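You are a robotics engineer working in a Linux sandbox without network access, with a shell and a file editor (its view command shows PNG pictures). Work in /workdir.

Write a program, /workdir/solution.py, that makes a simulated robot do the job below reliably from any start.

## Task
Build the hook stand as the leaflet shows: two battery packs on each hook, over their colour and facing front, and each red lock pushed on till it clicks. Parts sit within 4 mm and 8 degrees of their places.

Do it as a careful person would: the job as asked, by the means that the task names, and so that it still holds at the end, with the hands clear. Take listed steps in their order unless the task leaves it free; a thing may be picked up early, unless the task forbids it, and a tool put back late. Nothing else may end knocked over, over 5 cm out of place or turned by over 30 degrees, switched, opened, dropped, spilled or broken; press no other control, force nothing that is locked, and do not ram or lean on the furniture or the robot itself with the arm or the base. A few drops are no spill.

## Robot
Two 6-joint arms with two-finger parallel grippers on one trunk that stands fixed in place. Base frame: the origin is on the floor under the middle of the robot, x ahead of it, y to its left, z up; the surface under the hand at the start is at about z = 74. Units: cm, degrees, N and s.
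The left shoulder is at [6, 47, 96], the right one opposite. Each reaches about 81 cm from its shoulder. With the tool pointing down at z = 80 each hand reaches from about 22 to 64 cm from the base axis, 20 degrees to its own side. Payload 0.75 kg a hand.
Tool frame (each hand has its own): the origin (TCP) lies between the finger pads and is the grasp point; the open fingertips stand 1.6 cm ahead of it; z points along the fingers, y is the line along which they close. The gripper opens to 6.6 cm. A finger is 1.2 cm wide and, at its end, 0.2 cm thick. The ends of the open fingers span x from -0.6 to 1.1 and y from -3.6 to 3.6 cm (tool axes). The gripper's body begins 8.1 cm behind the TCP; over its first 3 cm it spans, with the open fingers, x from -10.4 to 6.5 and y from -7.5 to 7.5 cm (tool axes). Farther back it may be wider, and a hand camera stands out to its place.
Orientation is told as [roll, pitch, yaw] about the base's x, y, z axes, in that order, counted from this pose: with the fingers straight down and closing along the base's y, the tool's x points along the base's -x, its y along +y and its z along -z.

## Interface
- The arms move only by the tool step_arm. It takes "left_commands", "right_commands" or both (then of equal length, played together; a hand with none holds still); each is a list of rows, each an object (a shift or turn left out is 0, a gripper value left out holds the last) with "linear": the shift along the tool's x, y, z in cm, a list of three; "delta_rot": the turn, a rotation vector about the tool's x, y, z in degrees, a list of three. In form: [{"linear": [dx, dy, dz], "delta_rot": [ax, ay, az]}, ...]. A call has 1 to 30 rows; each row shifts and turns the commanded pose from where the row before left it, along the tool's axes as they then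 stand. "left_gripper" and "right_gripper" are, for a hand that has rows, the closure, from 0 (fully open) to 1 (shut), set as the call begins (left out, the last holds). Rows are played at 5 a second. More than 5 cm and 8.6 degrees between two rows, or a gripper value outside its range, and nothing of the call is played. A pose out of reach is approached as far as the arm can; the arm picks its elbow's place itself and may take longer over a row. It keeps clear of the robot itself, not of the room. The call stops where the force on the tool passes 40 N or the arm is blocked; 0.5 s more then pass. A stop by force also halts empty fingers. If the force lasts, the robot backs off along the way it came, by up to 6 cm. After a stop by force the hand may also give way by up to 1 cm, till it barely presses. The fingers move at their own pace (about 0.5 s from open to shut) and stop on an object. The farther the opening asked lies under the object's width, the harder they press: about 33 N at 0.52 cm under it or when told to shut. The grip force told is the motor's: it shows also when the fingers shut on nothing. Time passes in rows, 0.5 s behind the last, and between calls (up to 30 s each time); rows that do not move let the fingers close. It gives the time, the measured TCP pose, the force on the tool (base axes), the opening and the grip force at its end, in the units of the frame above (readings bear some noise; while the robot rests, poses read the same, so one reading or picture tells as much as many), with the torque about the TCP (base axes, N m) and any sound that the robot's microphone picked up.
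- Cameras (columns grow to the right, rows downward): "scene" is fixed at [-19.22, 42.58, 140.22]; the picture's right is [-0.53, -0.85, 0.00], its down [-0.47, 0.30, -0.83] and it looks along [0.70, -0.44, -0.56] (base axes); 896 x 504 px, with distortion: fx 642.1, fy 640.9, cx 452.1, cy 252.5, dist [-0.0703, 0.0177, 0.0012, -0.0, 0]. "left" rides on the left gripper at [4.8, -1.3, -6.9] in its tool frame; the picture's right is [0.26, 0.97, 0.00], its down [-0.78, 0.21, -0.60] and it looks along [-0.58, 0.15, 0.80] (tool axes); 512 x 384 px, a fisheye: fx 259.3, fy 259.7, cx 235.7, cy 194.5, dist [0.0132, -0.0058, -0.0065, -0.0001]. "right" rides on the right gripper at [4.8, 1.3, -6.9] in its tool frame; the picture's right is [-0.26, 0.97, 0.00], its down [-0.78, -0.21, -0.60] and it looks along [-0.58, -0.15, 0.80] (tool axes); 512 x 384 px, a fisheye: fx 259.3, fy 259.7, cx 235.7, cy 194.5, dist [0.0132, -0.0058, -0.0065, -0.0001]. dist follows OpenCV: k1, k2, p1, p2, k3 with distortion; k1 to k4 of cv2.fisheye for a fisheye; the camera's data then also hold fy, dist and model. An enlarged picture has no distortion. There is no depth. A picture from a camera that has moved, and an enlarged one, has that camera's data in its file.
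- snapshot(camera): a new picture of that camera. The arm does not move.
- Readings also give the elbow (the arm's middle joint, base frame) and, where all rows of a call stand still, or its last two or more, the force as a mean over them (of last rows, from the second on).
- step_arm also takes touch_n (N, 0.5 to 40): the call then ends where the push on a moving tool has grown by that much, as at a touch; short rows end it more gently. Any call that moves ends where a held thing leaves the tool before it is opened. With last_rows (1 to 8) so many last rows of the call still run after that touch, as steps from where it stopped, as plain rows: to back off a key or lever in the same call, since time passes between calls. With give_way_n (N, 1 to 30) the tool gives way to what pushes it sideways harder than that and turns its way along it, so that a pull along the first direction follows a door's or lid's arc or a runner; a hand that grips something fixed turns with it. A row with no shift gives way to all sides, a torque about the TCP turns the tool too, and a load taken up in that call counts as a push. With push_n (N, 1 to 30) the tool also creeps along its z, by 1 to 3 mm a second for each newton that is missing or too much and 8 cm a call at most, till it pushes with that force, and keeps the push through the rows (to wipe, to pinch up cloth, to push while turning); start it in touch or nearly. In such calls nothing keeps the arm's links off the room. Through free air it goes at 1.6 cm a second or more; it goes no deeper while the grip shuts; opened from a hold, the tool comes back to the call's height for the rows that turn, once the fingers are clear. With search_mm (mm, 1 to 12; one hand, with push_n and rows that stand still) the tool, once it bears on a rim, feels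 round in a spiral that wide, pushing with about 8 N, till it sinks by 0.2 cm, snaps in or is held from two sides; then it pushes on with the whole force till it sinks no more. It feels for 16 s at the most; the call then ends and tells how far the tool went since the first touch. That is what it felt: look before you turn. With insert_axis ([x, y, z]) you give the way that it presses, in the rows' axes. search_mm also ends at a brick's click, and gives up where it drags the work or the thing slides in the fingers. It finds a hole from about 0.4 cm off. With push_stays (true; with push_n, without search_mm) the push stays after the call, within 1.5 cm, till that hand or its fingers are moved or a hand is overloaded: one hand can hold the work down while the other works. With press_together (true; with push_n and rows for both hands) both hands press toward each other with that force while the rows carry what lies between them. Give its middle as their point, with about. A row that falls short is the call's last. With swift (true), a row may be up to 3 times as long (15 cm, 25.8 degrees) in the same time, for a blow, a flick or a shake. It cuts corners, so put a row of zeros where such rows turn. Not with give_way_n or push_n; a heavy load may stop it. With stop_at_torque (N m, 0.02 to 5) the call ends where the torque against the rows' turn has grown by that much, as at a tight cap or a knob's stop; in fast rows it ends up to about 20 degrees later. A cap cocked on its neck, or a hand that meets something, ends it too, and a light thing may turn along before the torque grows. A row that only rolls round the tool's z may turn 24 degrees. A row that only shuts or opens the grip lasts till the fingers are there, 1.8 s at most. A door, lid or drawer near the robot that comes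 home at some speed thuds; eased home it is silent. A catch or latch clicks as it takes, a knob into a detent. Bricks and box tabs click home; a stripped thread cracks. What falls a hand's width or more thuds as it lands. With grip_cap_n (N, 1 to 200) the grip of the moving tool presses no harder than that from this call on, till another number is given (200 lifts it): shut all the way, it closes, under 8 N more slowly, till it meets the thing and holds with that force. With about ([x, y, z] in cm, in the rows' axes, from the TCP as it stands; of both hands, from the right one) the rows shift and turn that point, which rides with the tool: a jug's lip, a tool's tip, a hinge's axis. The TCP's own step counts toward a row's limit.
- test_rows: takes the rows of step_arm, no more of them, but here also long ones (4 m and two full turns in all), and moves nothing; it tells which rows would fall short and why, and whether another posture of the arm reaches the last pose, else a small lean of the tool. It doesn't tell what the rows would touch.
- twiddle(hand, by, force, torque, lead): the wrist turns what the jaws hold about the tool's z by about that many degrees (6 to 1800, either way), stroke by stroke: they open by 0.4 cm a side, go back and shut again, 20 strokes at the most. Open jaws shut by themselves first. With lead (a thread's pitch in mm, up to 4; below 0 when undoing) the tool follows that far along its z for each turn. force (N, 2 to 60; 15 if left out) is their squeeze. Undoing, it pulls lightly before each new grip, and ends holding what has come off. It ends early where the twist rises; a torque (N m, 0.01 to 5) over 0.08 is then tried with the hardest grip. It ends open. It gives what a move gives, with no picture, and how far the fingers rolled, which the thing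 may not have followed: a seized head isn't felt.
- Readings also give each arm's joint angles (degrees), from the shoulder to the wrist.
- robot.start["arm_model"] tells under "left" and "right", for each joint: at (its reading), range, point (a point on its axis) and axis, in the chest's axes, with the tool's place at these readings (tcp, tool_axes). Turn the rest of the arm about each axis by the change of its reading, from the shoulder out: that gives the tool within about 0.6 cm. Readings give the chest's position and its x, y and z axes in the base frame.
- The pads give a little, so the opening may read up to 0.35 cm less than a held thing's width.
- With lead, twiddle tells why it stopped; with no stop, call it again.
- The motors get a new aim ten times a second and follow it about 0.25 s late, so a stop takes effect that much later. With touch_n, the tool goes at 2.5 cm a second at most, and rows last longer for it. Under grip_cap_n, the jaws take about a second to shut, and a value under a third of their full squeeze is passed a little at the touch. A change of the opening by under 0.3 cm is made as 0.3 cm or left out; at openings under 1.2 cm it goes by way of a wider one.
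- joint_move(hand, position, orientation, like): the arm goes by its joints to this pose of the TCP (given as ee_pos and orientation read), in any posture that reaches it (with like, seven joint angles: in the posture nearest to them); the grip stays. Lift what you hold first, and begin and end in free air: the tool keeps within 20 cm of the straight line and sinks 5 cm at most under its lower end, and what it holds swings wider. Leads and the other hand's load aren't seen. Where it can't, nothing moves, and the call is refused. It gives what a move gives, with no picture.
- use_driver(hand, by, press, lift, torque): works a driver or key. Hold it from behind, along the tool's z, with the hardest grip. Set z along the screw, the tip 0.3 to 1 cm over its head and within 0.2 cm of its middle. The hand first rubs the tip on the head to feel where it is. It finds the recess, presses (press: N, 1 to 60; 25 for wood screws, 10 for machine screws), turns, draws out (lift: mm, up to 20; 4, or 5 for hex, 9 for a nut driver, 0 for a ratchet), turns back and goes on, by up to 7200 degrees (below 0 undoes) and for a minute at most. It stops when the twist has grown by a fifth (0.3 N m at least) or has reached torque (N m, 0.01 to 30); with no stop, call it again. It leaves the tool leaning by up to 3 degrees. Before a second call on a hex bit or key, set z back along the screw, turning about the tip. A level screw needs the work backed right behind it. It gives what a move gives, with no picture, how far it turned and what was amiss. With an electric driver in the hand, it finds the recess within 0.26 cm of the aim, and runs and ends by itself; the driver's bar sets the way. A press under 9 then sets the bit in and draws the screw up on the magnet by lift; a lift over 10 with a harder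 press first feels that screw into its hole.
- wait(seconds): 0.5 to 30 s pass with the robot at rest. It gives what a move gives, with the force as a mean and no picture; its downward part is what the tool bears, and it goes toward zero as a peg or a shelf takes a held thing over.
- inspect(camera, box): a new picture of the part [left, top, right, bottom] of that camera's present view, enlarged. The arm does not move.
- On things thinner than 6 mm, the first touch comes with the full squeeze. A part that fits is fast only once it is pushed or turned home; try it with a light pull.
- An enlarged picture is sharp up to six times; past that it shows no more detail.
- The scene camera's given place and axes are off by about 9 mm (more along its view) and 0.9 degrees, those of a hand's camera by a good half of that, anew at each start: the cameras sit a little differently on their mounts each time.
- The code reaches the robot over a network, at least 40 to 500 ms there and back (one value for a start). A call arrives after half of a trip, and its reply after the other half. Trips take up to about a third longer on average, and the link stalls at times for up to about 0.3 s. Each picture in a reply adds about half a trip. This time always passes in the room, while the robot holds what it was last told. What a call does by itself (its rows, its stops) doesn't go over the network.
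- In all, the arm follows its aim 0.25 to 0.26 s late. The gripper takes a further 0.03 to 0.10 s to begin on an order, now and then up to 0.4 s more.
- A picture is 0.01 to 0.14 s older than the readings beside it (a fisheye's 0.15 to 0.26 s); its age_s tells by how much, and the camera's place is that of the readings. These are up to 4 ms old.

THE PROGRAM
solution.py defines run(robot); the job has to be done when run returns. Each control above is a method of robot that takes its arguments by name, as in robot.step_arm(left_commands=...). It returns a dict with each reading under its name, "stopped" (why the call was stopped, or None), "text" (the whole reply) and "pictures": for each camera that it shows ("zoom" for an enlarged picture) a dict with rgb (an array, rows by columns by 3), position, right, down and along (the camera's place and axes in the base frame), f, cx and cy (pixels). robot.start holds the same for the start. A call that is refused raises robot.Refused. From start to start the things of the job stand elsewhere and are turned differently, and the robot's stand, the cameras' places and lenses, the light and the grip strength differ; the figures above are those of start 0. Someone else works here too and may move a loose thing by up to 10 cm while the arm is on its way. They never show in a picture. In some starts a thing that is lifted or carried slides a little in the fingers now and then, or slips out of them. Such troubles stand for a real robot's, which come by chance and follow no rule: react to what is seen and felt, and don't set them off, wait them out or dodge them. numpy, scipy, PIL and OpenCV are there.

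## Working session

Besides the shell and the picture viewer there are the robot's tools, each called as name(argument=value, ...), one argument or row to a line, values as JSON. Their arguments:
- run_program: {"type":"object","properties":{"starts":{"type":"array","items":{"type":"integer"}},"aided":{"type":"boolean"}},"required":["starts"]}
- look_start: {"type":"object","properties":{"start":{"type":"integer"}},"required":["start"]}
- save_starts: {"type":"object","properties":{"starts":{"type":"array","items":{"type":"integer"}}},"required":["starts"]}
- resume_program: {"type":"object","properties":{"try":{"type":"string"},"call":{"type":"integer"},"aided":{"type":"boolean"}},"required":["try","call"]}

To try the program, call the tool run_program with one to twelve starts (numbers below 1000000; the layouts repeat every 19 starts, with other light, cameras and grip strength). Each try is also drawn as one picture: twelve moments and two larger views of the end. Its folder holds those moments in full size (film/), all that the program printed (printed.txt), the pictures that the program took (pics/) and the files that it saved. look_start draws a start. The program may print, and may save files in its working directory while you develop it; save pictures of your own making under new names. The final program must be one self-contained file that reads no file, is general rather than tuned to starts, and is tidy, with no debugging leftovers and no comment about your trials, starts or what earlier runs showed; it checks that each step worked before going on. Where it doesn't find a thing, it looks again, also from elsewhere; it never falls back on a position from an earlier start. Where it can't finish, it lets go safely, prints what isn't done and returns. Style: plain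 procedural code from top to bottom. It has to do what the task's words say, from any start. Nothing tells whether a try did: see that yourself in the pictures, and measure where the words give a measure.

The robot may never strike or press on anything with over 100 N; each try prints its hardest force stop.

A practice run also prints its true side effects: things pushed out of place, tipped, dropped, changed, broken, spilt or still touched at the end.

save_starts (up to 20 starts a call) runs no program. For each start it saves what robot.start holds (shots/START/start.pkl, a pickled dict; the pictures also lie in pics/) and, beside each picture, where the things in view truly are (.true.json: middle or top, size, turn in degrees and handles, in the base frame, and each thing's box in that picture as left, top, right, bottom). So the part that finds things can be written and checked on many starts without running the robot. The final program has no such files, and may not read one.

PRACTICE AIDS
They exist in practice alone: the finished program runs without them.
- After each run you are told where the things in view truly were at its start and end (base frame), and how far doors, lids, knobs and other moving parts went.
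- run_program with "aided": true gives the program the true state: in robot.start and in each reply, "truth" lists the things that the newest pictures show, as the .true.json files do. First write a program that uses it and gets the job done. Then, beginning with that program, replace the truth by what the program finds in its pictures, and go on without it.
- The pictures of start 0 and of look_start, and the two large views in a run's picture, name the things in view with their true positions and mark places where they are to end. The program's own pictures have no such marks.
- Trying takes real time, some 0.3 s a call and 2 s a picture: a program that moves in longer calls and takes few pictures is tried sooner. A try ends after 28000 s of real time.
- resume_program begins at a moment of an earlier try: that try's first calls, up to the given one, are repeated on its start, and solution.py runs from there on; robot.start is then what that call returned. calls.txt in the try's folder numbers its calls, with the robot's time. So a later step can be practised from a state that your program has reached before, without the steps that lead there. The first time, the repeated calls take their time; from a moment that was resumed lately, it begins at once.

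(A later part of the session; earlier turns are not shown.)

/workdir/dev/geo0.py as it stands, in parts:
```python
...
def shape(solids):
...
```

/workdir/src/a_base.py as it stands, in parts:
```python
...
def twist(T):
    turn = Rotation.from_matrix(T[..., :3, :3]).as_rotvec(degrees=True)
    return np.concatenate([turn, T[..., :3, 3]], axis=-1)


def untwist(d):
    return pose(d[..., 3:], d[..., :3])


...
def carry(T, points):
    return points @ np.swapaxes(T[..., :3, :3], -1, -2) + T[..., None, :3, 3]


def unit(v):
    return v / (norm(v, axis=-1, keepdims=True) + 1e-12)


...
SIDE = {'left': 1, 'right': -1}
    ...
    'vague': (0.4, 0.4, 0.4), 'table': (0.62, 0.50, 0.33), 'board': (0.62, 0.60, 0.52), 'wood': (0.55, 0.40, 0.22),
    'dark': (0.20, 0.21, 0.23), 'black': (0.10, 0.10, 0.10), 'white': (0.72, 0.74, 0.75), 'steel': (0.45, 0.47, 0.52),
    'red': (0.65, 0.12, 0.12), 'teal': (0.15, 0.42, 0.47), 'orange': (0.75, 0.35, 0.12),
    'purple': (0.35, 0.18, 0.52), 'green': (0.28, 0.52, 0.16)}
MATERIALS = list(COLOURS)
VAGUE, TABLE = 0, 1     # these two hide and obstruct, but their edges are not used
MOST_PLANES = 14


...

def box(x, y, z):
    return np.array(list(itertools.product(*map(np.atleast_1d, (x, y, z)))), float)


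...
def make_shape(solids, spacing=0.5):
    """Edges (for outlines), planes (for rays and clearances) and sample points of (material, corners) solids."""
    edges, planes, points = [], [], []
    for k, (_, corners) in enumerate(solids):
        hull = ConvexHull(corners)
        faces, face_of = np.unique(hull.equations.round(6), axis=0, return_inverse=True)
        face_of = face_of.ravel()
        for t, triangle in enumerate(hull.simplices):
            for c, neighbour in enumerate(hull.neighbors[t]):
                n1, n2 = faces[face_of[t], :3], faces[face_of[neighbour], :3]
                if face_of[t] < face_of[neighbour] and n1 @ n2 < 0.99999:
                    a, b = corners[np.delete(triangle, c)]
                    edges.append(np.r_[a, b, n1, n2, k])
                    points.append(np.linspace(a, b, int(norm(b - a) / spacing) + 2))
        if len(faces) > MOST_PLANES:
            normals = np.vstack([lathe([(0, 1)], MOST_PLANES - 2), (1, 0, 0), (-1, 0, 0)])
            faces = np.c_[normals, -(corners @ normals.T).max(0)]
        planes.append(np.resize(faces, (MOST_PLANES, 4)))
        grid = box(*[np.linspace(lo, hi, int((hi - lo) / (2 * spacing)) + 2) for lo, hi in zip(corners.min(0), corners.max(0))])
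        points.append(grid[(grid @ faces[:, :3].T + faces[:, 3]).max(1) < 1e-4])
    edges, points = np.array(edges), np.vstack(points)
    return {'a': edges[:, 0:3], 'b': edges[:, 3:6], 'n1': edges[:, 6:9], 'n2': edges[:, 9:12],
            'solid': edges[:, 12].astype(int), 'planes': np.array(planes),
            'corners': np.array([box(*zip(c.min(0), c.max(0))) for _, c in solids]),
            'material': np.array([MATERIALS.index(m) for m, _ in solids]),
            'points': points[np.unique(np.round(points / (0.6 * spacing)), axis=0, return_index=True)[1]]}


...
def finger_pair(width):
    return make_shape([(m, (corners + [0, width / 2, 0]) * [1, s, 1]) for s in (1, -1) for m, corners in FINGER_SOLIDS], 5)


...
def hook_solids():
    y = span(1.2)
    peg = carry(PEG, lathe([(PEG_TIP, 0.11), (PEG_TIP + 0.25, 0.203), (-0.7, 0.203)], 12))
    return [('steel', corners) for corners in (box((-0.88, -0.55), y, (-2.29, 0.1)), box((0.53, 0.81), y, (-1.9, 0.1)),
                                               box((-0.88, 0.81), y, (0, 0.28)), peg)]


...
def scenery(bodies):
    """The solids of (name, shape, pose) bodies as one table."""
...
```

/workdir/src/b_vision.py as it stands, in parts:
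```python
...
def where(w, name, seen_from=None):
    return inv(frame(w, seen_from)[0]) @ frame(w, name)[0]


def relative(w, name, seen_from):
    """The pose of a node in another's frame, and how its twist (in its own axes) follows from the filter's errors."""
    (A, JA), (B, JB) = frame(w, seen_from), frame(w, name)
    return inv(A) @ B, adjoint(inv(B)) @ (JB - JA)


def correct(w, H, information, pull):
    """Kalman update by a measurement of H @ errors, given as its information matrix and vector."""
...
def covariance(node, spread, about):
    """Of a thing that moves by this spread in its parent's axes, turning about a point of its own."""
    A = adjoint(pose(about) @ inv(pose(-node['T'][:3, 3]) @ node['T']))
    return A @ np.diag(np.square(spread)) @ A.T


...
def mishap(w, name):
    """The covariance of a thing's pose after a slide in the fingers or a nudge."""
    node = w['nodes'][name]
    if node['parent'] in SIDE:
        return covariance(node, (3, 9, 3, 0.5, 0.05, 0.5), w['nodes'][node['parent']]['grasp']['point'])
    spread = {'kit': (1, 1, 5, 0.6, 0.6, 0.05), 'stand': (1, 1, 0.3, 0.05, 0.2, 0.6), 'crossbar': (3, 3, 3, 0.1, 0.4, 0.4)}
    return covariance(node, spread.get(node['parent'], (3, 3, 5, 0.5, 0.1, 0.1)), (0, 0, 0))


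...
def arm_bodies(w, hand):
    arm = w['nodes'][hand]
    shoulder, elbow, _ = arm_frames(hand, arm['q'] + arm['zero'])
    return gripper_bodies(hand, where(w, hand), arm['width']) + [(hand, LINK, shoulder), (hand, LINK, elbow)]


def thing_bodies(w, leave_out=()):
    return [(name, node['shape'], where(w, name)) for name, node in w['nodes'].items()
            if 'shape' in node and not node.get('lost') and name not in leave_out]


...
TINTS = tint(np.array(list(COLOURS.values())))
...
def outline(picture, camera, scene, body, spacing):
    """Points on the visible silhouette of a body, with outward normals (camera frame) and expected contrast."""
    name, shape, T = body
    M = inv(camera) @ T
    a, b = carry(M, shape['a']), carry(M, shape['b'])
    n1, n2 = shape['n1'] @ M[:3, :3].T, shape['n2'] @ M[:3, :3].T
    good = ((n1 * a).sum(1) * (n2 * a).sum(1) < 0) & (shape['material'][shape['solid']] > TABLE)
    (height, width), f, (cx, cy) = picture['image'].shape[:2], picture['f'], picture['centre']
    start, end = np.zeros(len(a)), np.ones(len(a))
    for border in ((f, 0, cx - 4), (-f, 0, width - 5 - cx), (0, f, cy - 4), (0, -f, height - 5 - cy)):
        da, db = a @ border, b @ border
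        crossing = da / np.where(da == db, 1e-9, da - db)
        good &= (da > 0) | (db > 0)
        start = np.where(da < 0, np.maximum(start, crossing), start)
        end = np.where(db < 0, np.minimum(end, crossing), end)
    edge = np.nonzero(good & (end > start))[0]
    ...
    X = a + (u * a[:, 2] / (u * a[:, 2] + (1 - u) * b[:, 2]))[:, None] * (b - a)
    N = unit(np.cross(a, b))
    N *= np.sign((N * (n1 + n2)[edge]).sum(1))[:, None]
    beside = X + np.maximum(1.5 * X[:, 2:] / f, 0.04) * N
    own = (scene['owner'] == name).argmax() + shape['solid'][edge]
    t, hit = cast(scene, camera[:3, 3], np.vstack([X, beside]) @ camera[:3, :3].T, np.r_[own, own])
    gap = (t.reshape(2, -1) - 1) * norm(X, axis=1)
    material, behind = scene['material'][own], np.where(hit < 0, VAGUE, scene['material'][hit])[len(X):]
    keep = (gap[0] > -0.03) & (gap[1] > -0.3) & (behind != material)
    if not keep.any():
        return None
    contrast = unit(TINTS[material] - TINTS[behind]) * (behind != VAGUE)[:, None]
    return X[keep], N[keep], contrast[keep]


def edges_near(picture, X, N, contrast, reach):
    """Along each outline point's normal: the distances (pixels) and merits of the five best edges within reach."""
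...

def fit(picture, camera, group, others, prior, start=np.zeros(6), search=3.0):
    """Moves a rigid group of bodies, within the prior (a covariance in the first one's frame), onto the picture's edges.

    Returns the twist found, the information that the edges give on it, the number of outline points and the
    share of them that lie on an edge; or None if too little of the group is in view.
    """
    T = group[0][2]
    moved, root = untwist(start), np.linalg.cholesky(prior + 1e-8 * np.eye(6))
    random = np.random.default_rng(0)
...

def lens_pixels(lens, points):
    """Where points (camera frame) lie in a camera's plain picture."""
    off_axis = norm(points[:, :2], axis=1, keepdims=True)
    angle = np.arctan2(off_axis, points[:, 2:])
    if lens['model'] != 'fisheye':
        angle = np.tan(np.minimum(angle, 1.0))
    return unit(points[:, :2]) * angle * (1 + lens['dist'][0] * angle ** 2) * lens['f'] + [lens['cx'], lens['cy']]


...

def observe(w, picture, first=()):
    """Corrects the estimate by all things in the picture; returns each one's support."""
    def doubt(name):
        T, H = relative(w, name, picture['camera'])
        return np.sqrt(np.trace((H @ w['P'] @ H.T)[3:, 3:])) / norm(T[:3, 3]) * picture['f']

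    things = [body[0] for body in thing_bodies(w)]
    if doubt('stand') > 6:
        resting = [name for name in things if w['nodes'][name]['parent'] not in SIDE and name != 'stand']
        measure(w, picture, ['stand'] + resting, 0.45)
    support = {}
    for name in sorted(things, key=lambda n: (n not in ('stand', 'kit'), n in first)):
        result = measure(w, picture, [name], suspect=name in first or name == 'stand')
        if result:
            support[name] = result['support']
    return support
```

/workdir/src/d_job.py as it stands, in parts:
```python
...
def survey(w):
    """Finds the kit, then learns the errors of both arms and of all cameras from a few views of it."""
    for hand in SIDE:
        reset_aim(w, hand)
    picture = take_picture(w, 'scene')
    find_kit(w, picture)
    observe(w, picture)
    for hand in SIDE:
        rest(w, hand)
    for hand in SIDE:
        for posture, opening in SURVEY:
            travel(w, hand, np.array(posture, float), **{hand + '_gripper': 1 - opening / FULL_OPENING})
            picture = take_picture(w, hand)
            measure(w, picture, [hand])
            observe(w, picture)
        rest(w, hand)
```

View /tmp/a.png

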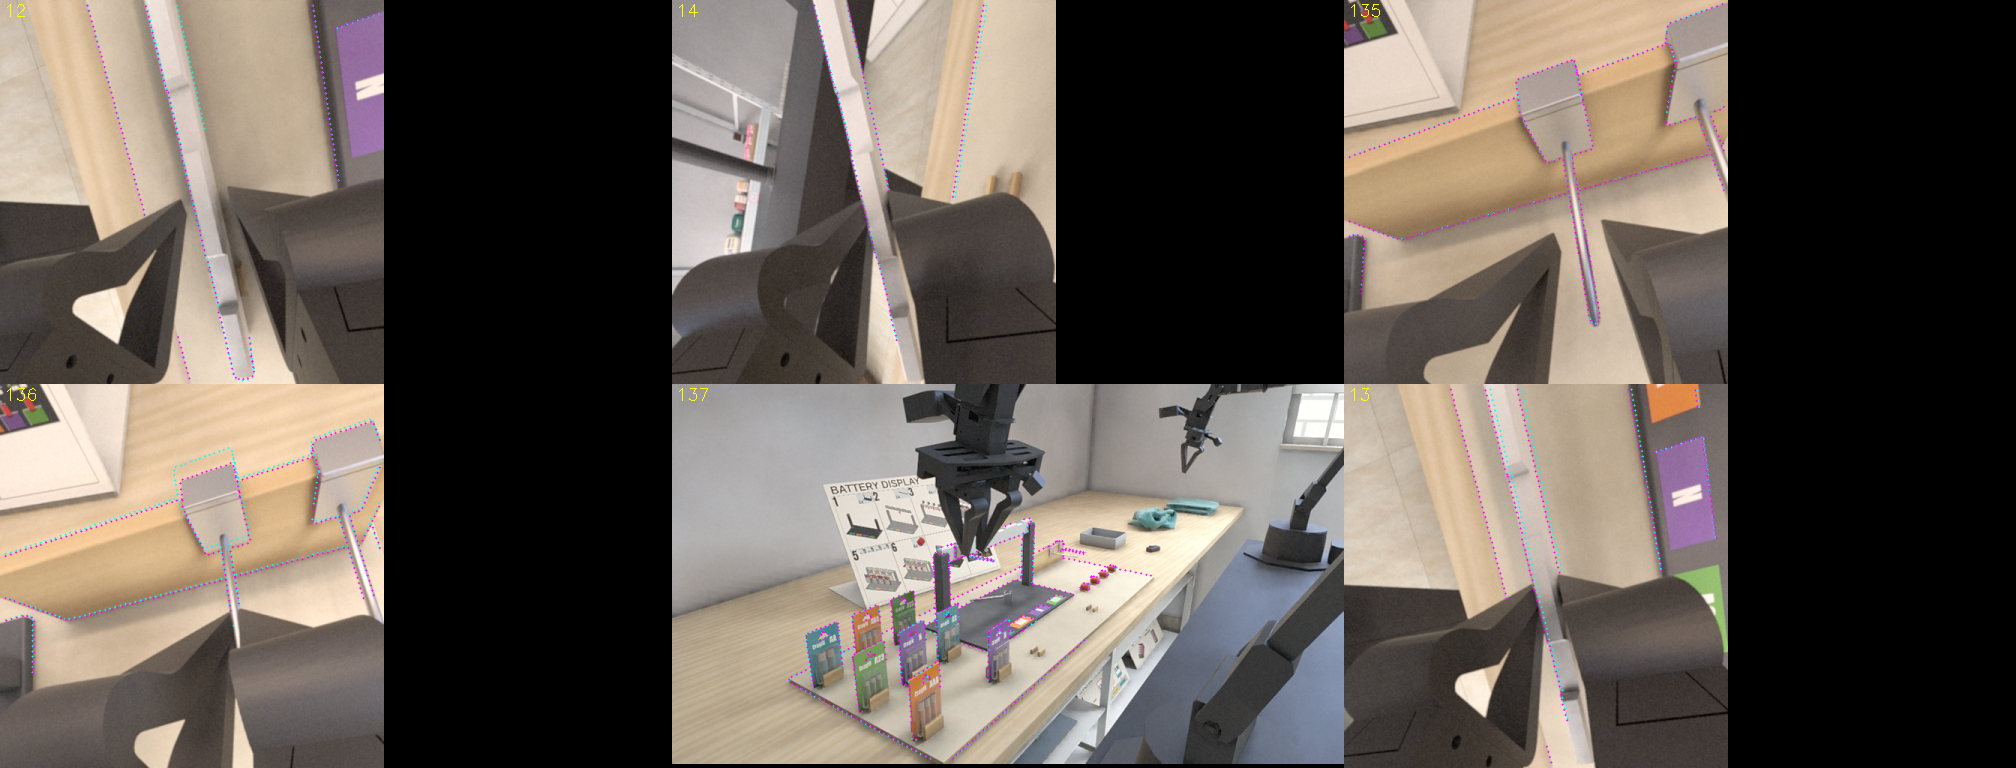

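```bash
cd /workdir; cp -r src dev/src_v1; python - <<'EOF'
import re
p='/workdir/src/a_base.py'; s=open(p).read()
s=s.replace('''def box(x, y, z):
    return np.array(list(itertools.product(*map(np.atleast_1d, (x, y, z)))), float)''','''def box(*axes):
    """All combinations of the values given for each axis: from three spans, the corners of a box."""
    return np.array(list(itertools.product(*map(np.atleast_1d, axes))), float)''')
s=s.replace("""'steel': (0.45, 0.47, 0.52),
    'red'""","""'steel': (0.45, 0.47, 0.52),
    'wire': (0.45, 0.47, 0.52), 'red'""")
s=s.replace("""VAGUE, TABLE = 0, 1     # these two hide and obstruct, but their edges are not used
""","""VAGUE, TABLE = 0, 1     # these two hide and obstruct, but their edges are not used
EDGE_ERROR = np.array([{'wire': 0.06, 'steel': 0.03}.get(material, 0.02) for material in MATERIALS])
""")
s=s.replace("""    edges, points = np.array(edges), np.vstack(points)
    return {'a': edges[:, 0:3], 'b': edges[:, 3:6], 'n1': edges[:, 6:9], 'n2': edges[:, 9:12],
            'solid': edges[:, 12].astype(int), 'planes': np.array(planes),
""","""    edges, points, planes = np.array(edges), np.vstack(points), np.array(planes)
    a, b, n1, n2, solid = *np.split(edges[:, :12], 4, axis=1), edges[:, 12].astype(int)
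    crease = np.array([solids[k][0] == 'steel' for k in solid])
    for beside in (0.08 * n1 - 0.04 * n2, 0.08 * n2 - 0.04 * n1):
        crease &= ((planes[..., :3] @ ((a + b) / 2 + beside).T + planes[..., 3:]).max(1) > 0).all(0)
    return {'a': a, 'b': b, 'n1': n1, 'n2': n2, 'solid': solid, 'crease': crease, 'planes': planes,
""")
s=s.replace("""    return [('steel', corners) for corners in (box((-0.88, -0.55), y, (-2.29, 0.1)), box((0.53, 0.81), y, (-1.9, 0.1)),
                                               box((-0.88, 0.81), y, (0, 0.28)), peg)]""","""    clip = box((-0.88, -0.55), y, (-2.29, 0.1)), box((0.53, 0.81), y, (-1.9, 0.1)), box((-0.88, 0.81), y, (0, 0.28))
    return [('steel', corners) for corners in clip] + [('wire', peg)]""")
open(p,'w').write(s)

p='/workdir/src/b_vision.py'; s=open(p).read()
s=s.replace('''    """Points on the visible silhouette of a body, with outward normals (camera frame) and expected contrast."""''','''    """Points on a body's visible outline, with outward normals (camera frame), expected contrast and likely error."""''')
s=s.replace('''    good = ((n1 * a).sum(1) * (n2 * a).sum(1) < 0) & (shape['material'][shape['solid']] > TABLE)
''','''    facing1, facing2 = (n1 * unit(a)).sum(1), (n2 * unit(a)).sum(1)
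    crease = shape['crease'] & (np.maximum(facing1, facing2) < -0.15)
    good = ((facing1 * facing2 < 0) | crease) & (shape['material'][shape['solid']] > TABLE)
''')
s=s.replace('''    keep = (gap[0] > -0.03) & (gap[1] > -0.3) & (behind != material)
    if not keep.any():
        return None
    contrast = unit(TINTS[material] - TINTS[behind]) * (behind != VAGUE)[:, None]
    return X[keep], N[keep], contrast[keep]
''','''    keep = (gap[0] > -0.03) & (gap[1] > -0.3) & ((behind != material) | crease[edge])
    if not keep.any():
        return None
    contrast = unit(TINTS[material] - TINTS[behind]) * ((behind != VAGUE) & ~crease[edge])[:, None]
    return X[keep], N[keep], contrast[keep], EDGE_ERROR[material[keep], None]
''')
i=s.index('def fit(picture, camera'); j=s.index('def lens_pixels')
s=s[:i]+'''def edge_matches(view, move, root, search, reach):
    """For a view of a group that is moved by so much: its outline points' rows of the fit, or None if it is hidden."""
    picture, camera, group, others = view
    T = group[0][2]
    bodies = [(name, shape, T @ move @ inv(T) @ B) for name, shape, B in group]
    scene = scenery(bodies + others)
    found = [o for o in (outline(picture, camera, scene, body, picture['spacing']) for body in bodies) if o]
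    if sum(len(o[0]) for o in found) < 8:
        return None
    X, N, contrast, error = map(np.vstack, zip(*found))
    M, scale = inv(T @ move) @ camera, picture['f'] / X[:, 2] / norm(N[:, :2], axis=1)
    gradient = (N * scale[:, None]) @ M[:3, :3].T
    J = np.c_[np.radians(np.cross(carry(M, X), gradient)), gradient]
    reach = int(np.clip(reach or search * np.percentile(norm(J @ root, axis=1), 80) + 4, 5, 160))
    distance, merit = edges_near(picture, X, N, contrast, reach + int(2 * np.max(error[:, 0] * scale)))
    alike = ((N @ N.T > 0.9) & (norm(X[:, None] - X, axis=2) < 4)).sum(1)
    return {'J': J, 'distance': distance, 'merit': merit, 'error': error[:, 0] * scale, 'alike': alike,
            'reach': np.full(len(X), reach)}


def fit(views, prior, start=np.zeros(6), search=3.0):
    """Moves a rigid group of bodies onto the edges in some pictures.

    A view is (picture, camera's pose, the group, other bodies); the prior is the covariance of the group's twists
    against each view's camera.  Returns those twists, the information that the edges give on them, the number of
    outline points and the share of them that lie on an edge; or None if too little of the group is in view.
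    """
    moves, root = untwist(np.tile(start, (len(views), 1))), np.linalg.cholesky(prior)
    blocks, unity = np.split(np.eye(len(prior)), len(views)), np.eye(len(prior))
    random = np.random.default_rng(0)
    reaches = [None] * len(views)
    for attempt in range(6):
        rows = [edge_matches(view, move, block @ root, search, reach) for view, move, block, reach in zip(views, moves, blocks, reaches)]
        if not any(rows):
            return None
        J = np.vstack([row['J'] @ block for row, block in zip(rows, blocks) if row])
        distance, merit, error, alike, reach = (np.concatenate([row[key] for row in rows if row])
                                                for key in ('distance', 'merit', 'error', 'alike', 'reach'))
        W, share, sharp = J @ root, np.minimum((3 / alike) ** 0.5, 1), np.maximum(0.8 * error, 1.2)
        so_far = solve(root, twist(moves).ravel())
        x = random.normal(size=(min(reach.max() ** 2 // 4, 300), len(prior)))
        x *= min(np.median(reach / norm(W, axis=1)) / 4, 1) if attempt else search / 3
        x[0] = 0
        for blur in np.geomspace(np.maximum(reach / 5, 1.25 * sharp), sharp, 4 if reach.max() < 8 else 12):
            miss = distance - (x @ W.T)[..., None]
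            match = merit * np.exp(-0.5 * (miss / blur[:, None]) ** 2)
            total = match.sum(2) + 0.15
            best = np.argsort(((x + so_far) ** 2).sum(1) - np.log(total) @ share)[:max(len(x) // 2, 3)]
            x, miss, match, total = x[best], miss[best], match[best], total[best]
            inlier, off = match.sum(2) / total, (match * miss).sum(2) / total
            weight, pull = inlier * share / (2 * blur ** 2), off * share / (2 * blur ** 2)
            step = solve((W.T * weight[:, None]) @ W + unity, (pull @ W - x - so_far)[..., None])[..., 0]
            x = x + step
        moves = moves @ untwist((root @ x[0]).reshape(-1, 6))
        if reach.max() == 5 and np.abs(W @ x[0]).max() < 2.5:
            break
        reaches = [row and row['reach'][0] / 2.5 or 5 for row in rows]
    found, trust = twist(moves).ravel(), 1 / (3 + alike * error ** 2)
    information = (J.T * inlier[0] * trust) @ J
    pull = information @ (found - root @ step[0]) + (off[0] * trust) @ J
    likely = solve(root, solve(information + inv(prior), pull))
    return {'twist': found.reshape(-1, 6), 'information': information, 'pull': pull, 'surprise': likely @ likely,
            'points': len(J), 'support': inlier[0] @ share / share.sum() / 0.87}


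def measure(w, pictures, names, least_support=0.55, suspect=False):
    """Fits the named things, as one rigid group, to the pictures, and corrects the estimate if they are there.

    A suspect thing that fits badly is also tried as if it had slid or been nudged.
    """
    bodies = thing_bodies(w) + arm_bodies(w, 'left') + arm_bodies(w, 'right')
    if names[0] in SIDE:
        group = [(names[0], finger_pair(w['nodes'][names[0]]['width']), where(w, names[0]))]
    else:
        group = [body for name in names for body in bodies if body[0] == name]
    others = [body for body in bodies if body[0] not in names]
    views = [(picture, where(w, picture['camera']), group, others) for picture in pictures]
    H = np.vstack([relative(w, names[0], picture['camera'])[1] for picture in pictures])
    radius = np.clip(np.ptp(group[0][1]['points'], axis=0).max() / 2, 1, 25)
    floor = np.diag(np.tile(np.repeat([np.degrees(0.03 / radius), 0.03], 3), len(views)) ** 2) * len(names) ** 0.5
    prior = H @ w['P'] @ H.T + floor
    result = fit(views, prior)
    if suspect and result and result['points'] > 12 and (result['support'] < 0.85 or result['surprise'] > 14):
        slack, slot = mishap(w, names[0]), w['nodes'][names[0]]['slot']
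        wide = prior + np.kron(np.ones((len(views), len(views))), slack)
        best, needed = None, max(result['support'] + (0.08 if result['surprise'] < 14 else 0), 0.72)
        starts = np.random.default_rng(0).multivariate_normal(np.zeros(6), slack, 12 if needed < 0.86 else 0)
        for start in [result['twist'][0], *starts]:
            moved = fit(views, wide, start, 1.5)
            if moved and moved['support'] > needed and moved['points'] > 0.7 * result['points']:
                best, needed = moved, moved['support'] + 0.02
                if needed > 0.9:
                    break
        if best:
            w['P'][slot, slot] += slack
            result = dict(best, jumped=True)
    if result and result['support'] >= least_support:
        floor = floor + np.diag(np.repeat(0.06 * norm(result['twist'].reshape(-1, 3), axis=1), 3) ** 2)
        soften = inv(np.eye(len(H)) + result['information'] @ floor)
        correct(w, H, soften @ result['information'], soften @ result['pull'])
    return result


'''+s[j:]
i=s.index('def observe(')
s=s[:i]+'''def observe(w, pictures, suspects=()):
    """Corrects the estimate by all things in pictures that were taken together; returns each one's support."""
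    things = [body[0] for body in thing_bodies(w)]
    for picture in pictures:
        T, H = relative(w, 'stand', picture['camera'])
        if np.sqrt(np.trace((H @ w['P'] @ H.T)[3:, 3:])) / norm(T[:3, 3]) * picture['f'] > 6:
            resting = [name for name in things if w['nodes'][name]['parent'] not in SIDE and name != 'stand']
            measure(w, [picture], ['stand'] + resting, 0.45)
    support = {}
    for name in sorted(things, key=lambda n: (n not in ('stand', 'kit'), n in suspects)):
        result = measure(w, pictures, [name], suspect=name in suspects or name == 'stand')
        if result:
            support[name] = result['support']
    return support
'''
s=s.replace("""spread = {'kit': (1, 1, 5, 0.6, 0.6, 0.05), 'stand'""","""if name == 'stand':
        return covariance(node, (0.05, 0.05, 3, 0.6, 0.6, 0.01), (0, 0, 0))
    spread = {'kit': (1, 1, 5, 0.6, 0.6, 0.05), 'stand'""")
open(p,'w').write(s)

p='/workdir/src/d_job.py'; s=open(p).read()
s=s.replace("    observe(w, picture)\n    for hand in SIDE:\n        rest","    observe(w, [picture])\n    for hand in SIDE:\n        rest")
s=s.replace("""            measure(w, picture, [hand])
            observe(w, picture)""","""            measure(w, [picture], [hand])
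            observe(w, [picture])""")
open(p,'w').write(s)
EOF
```

```text
(no output)
```

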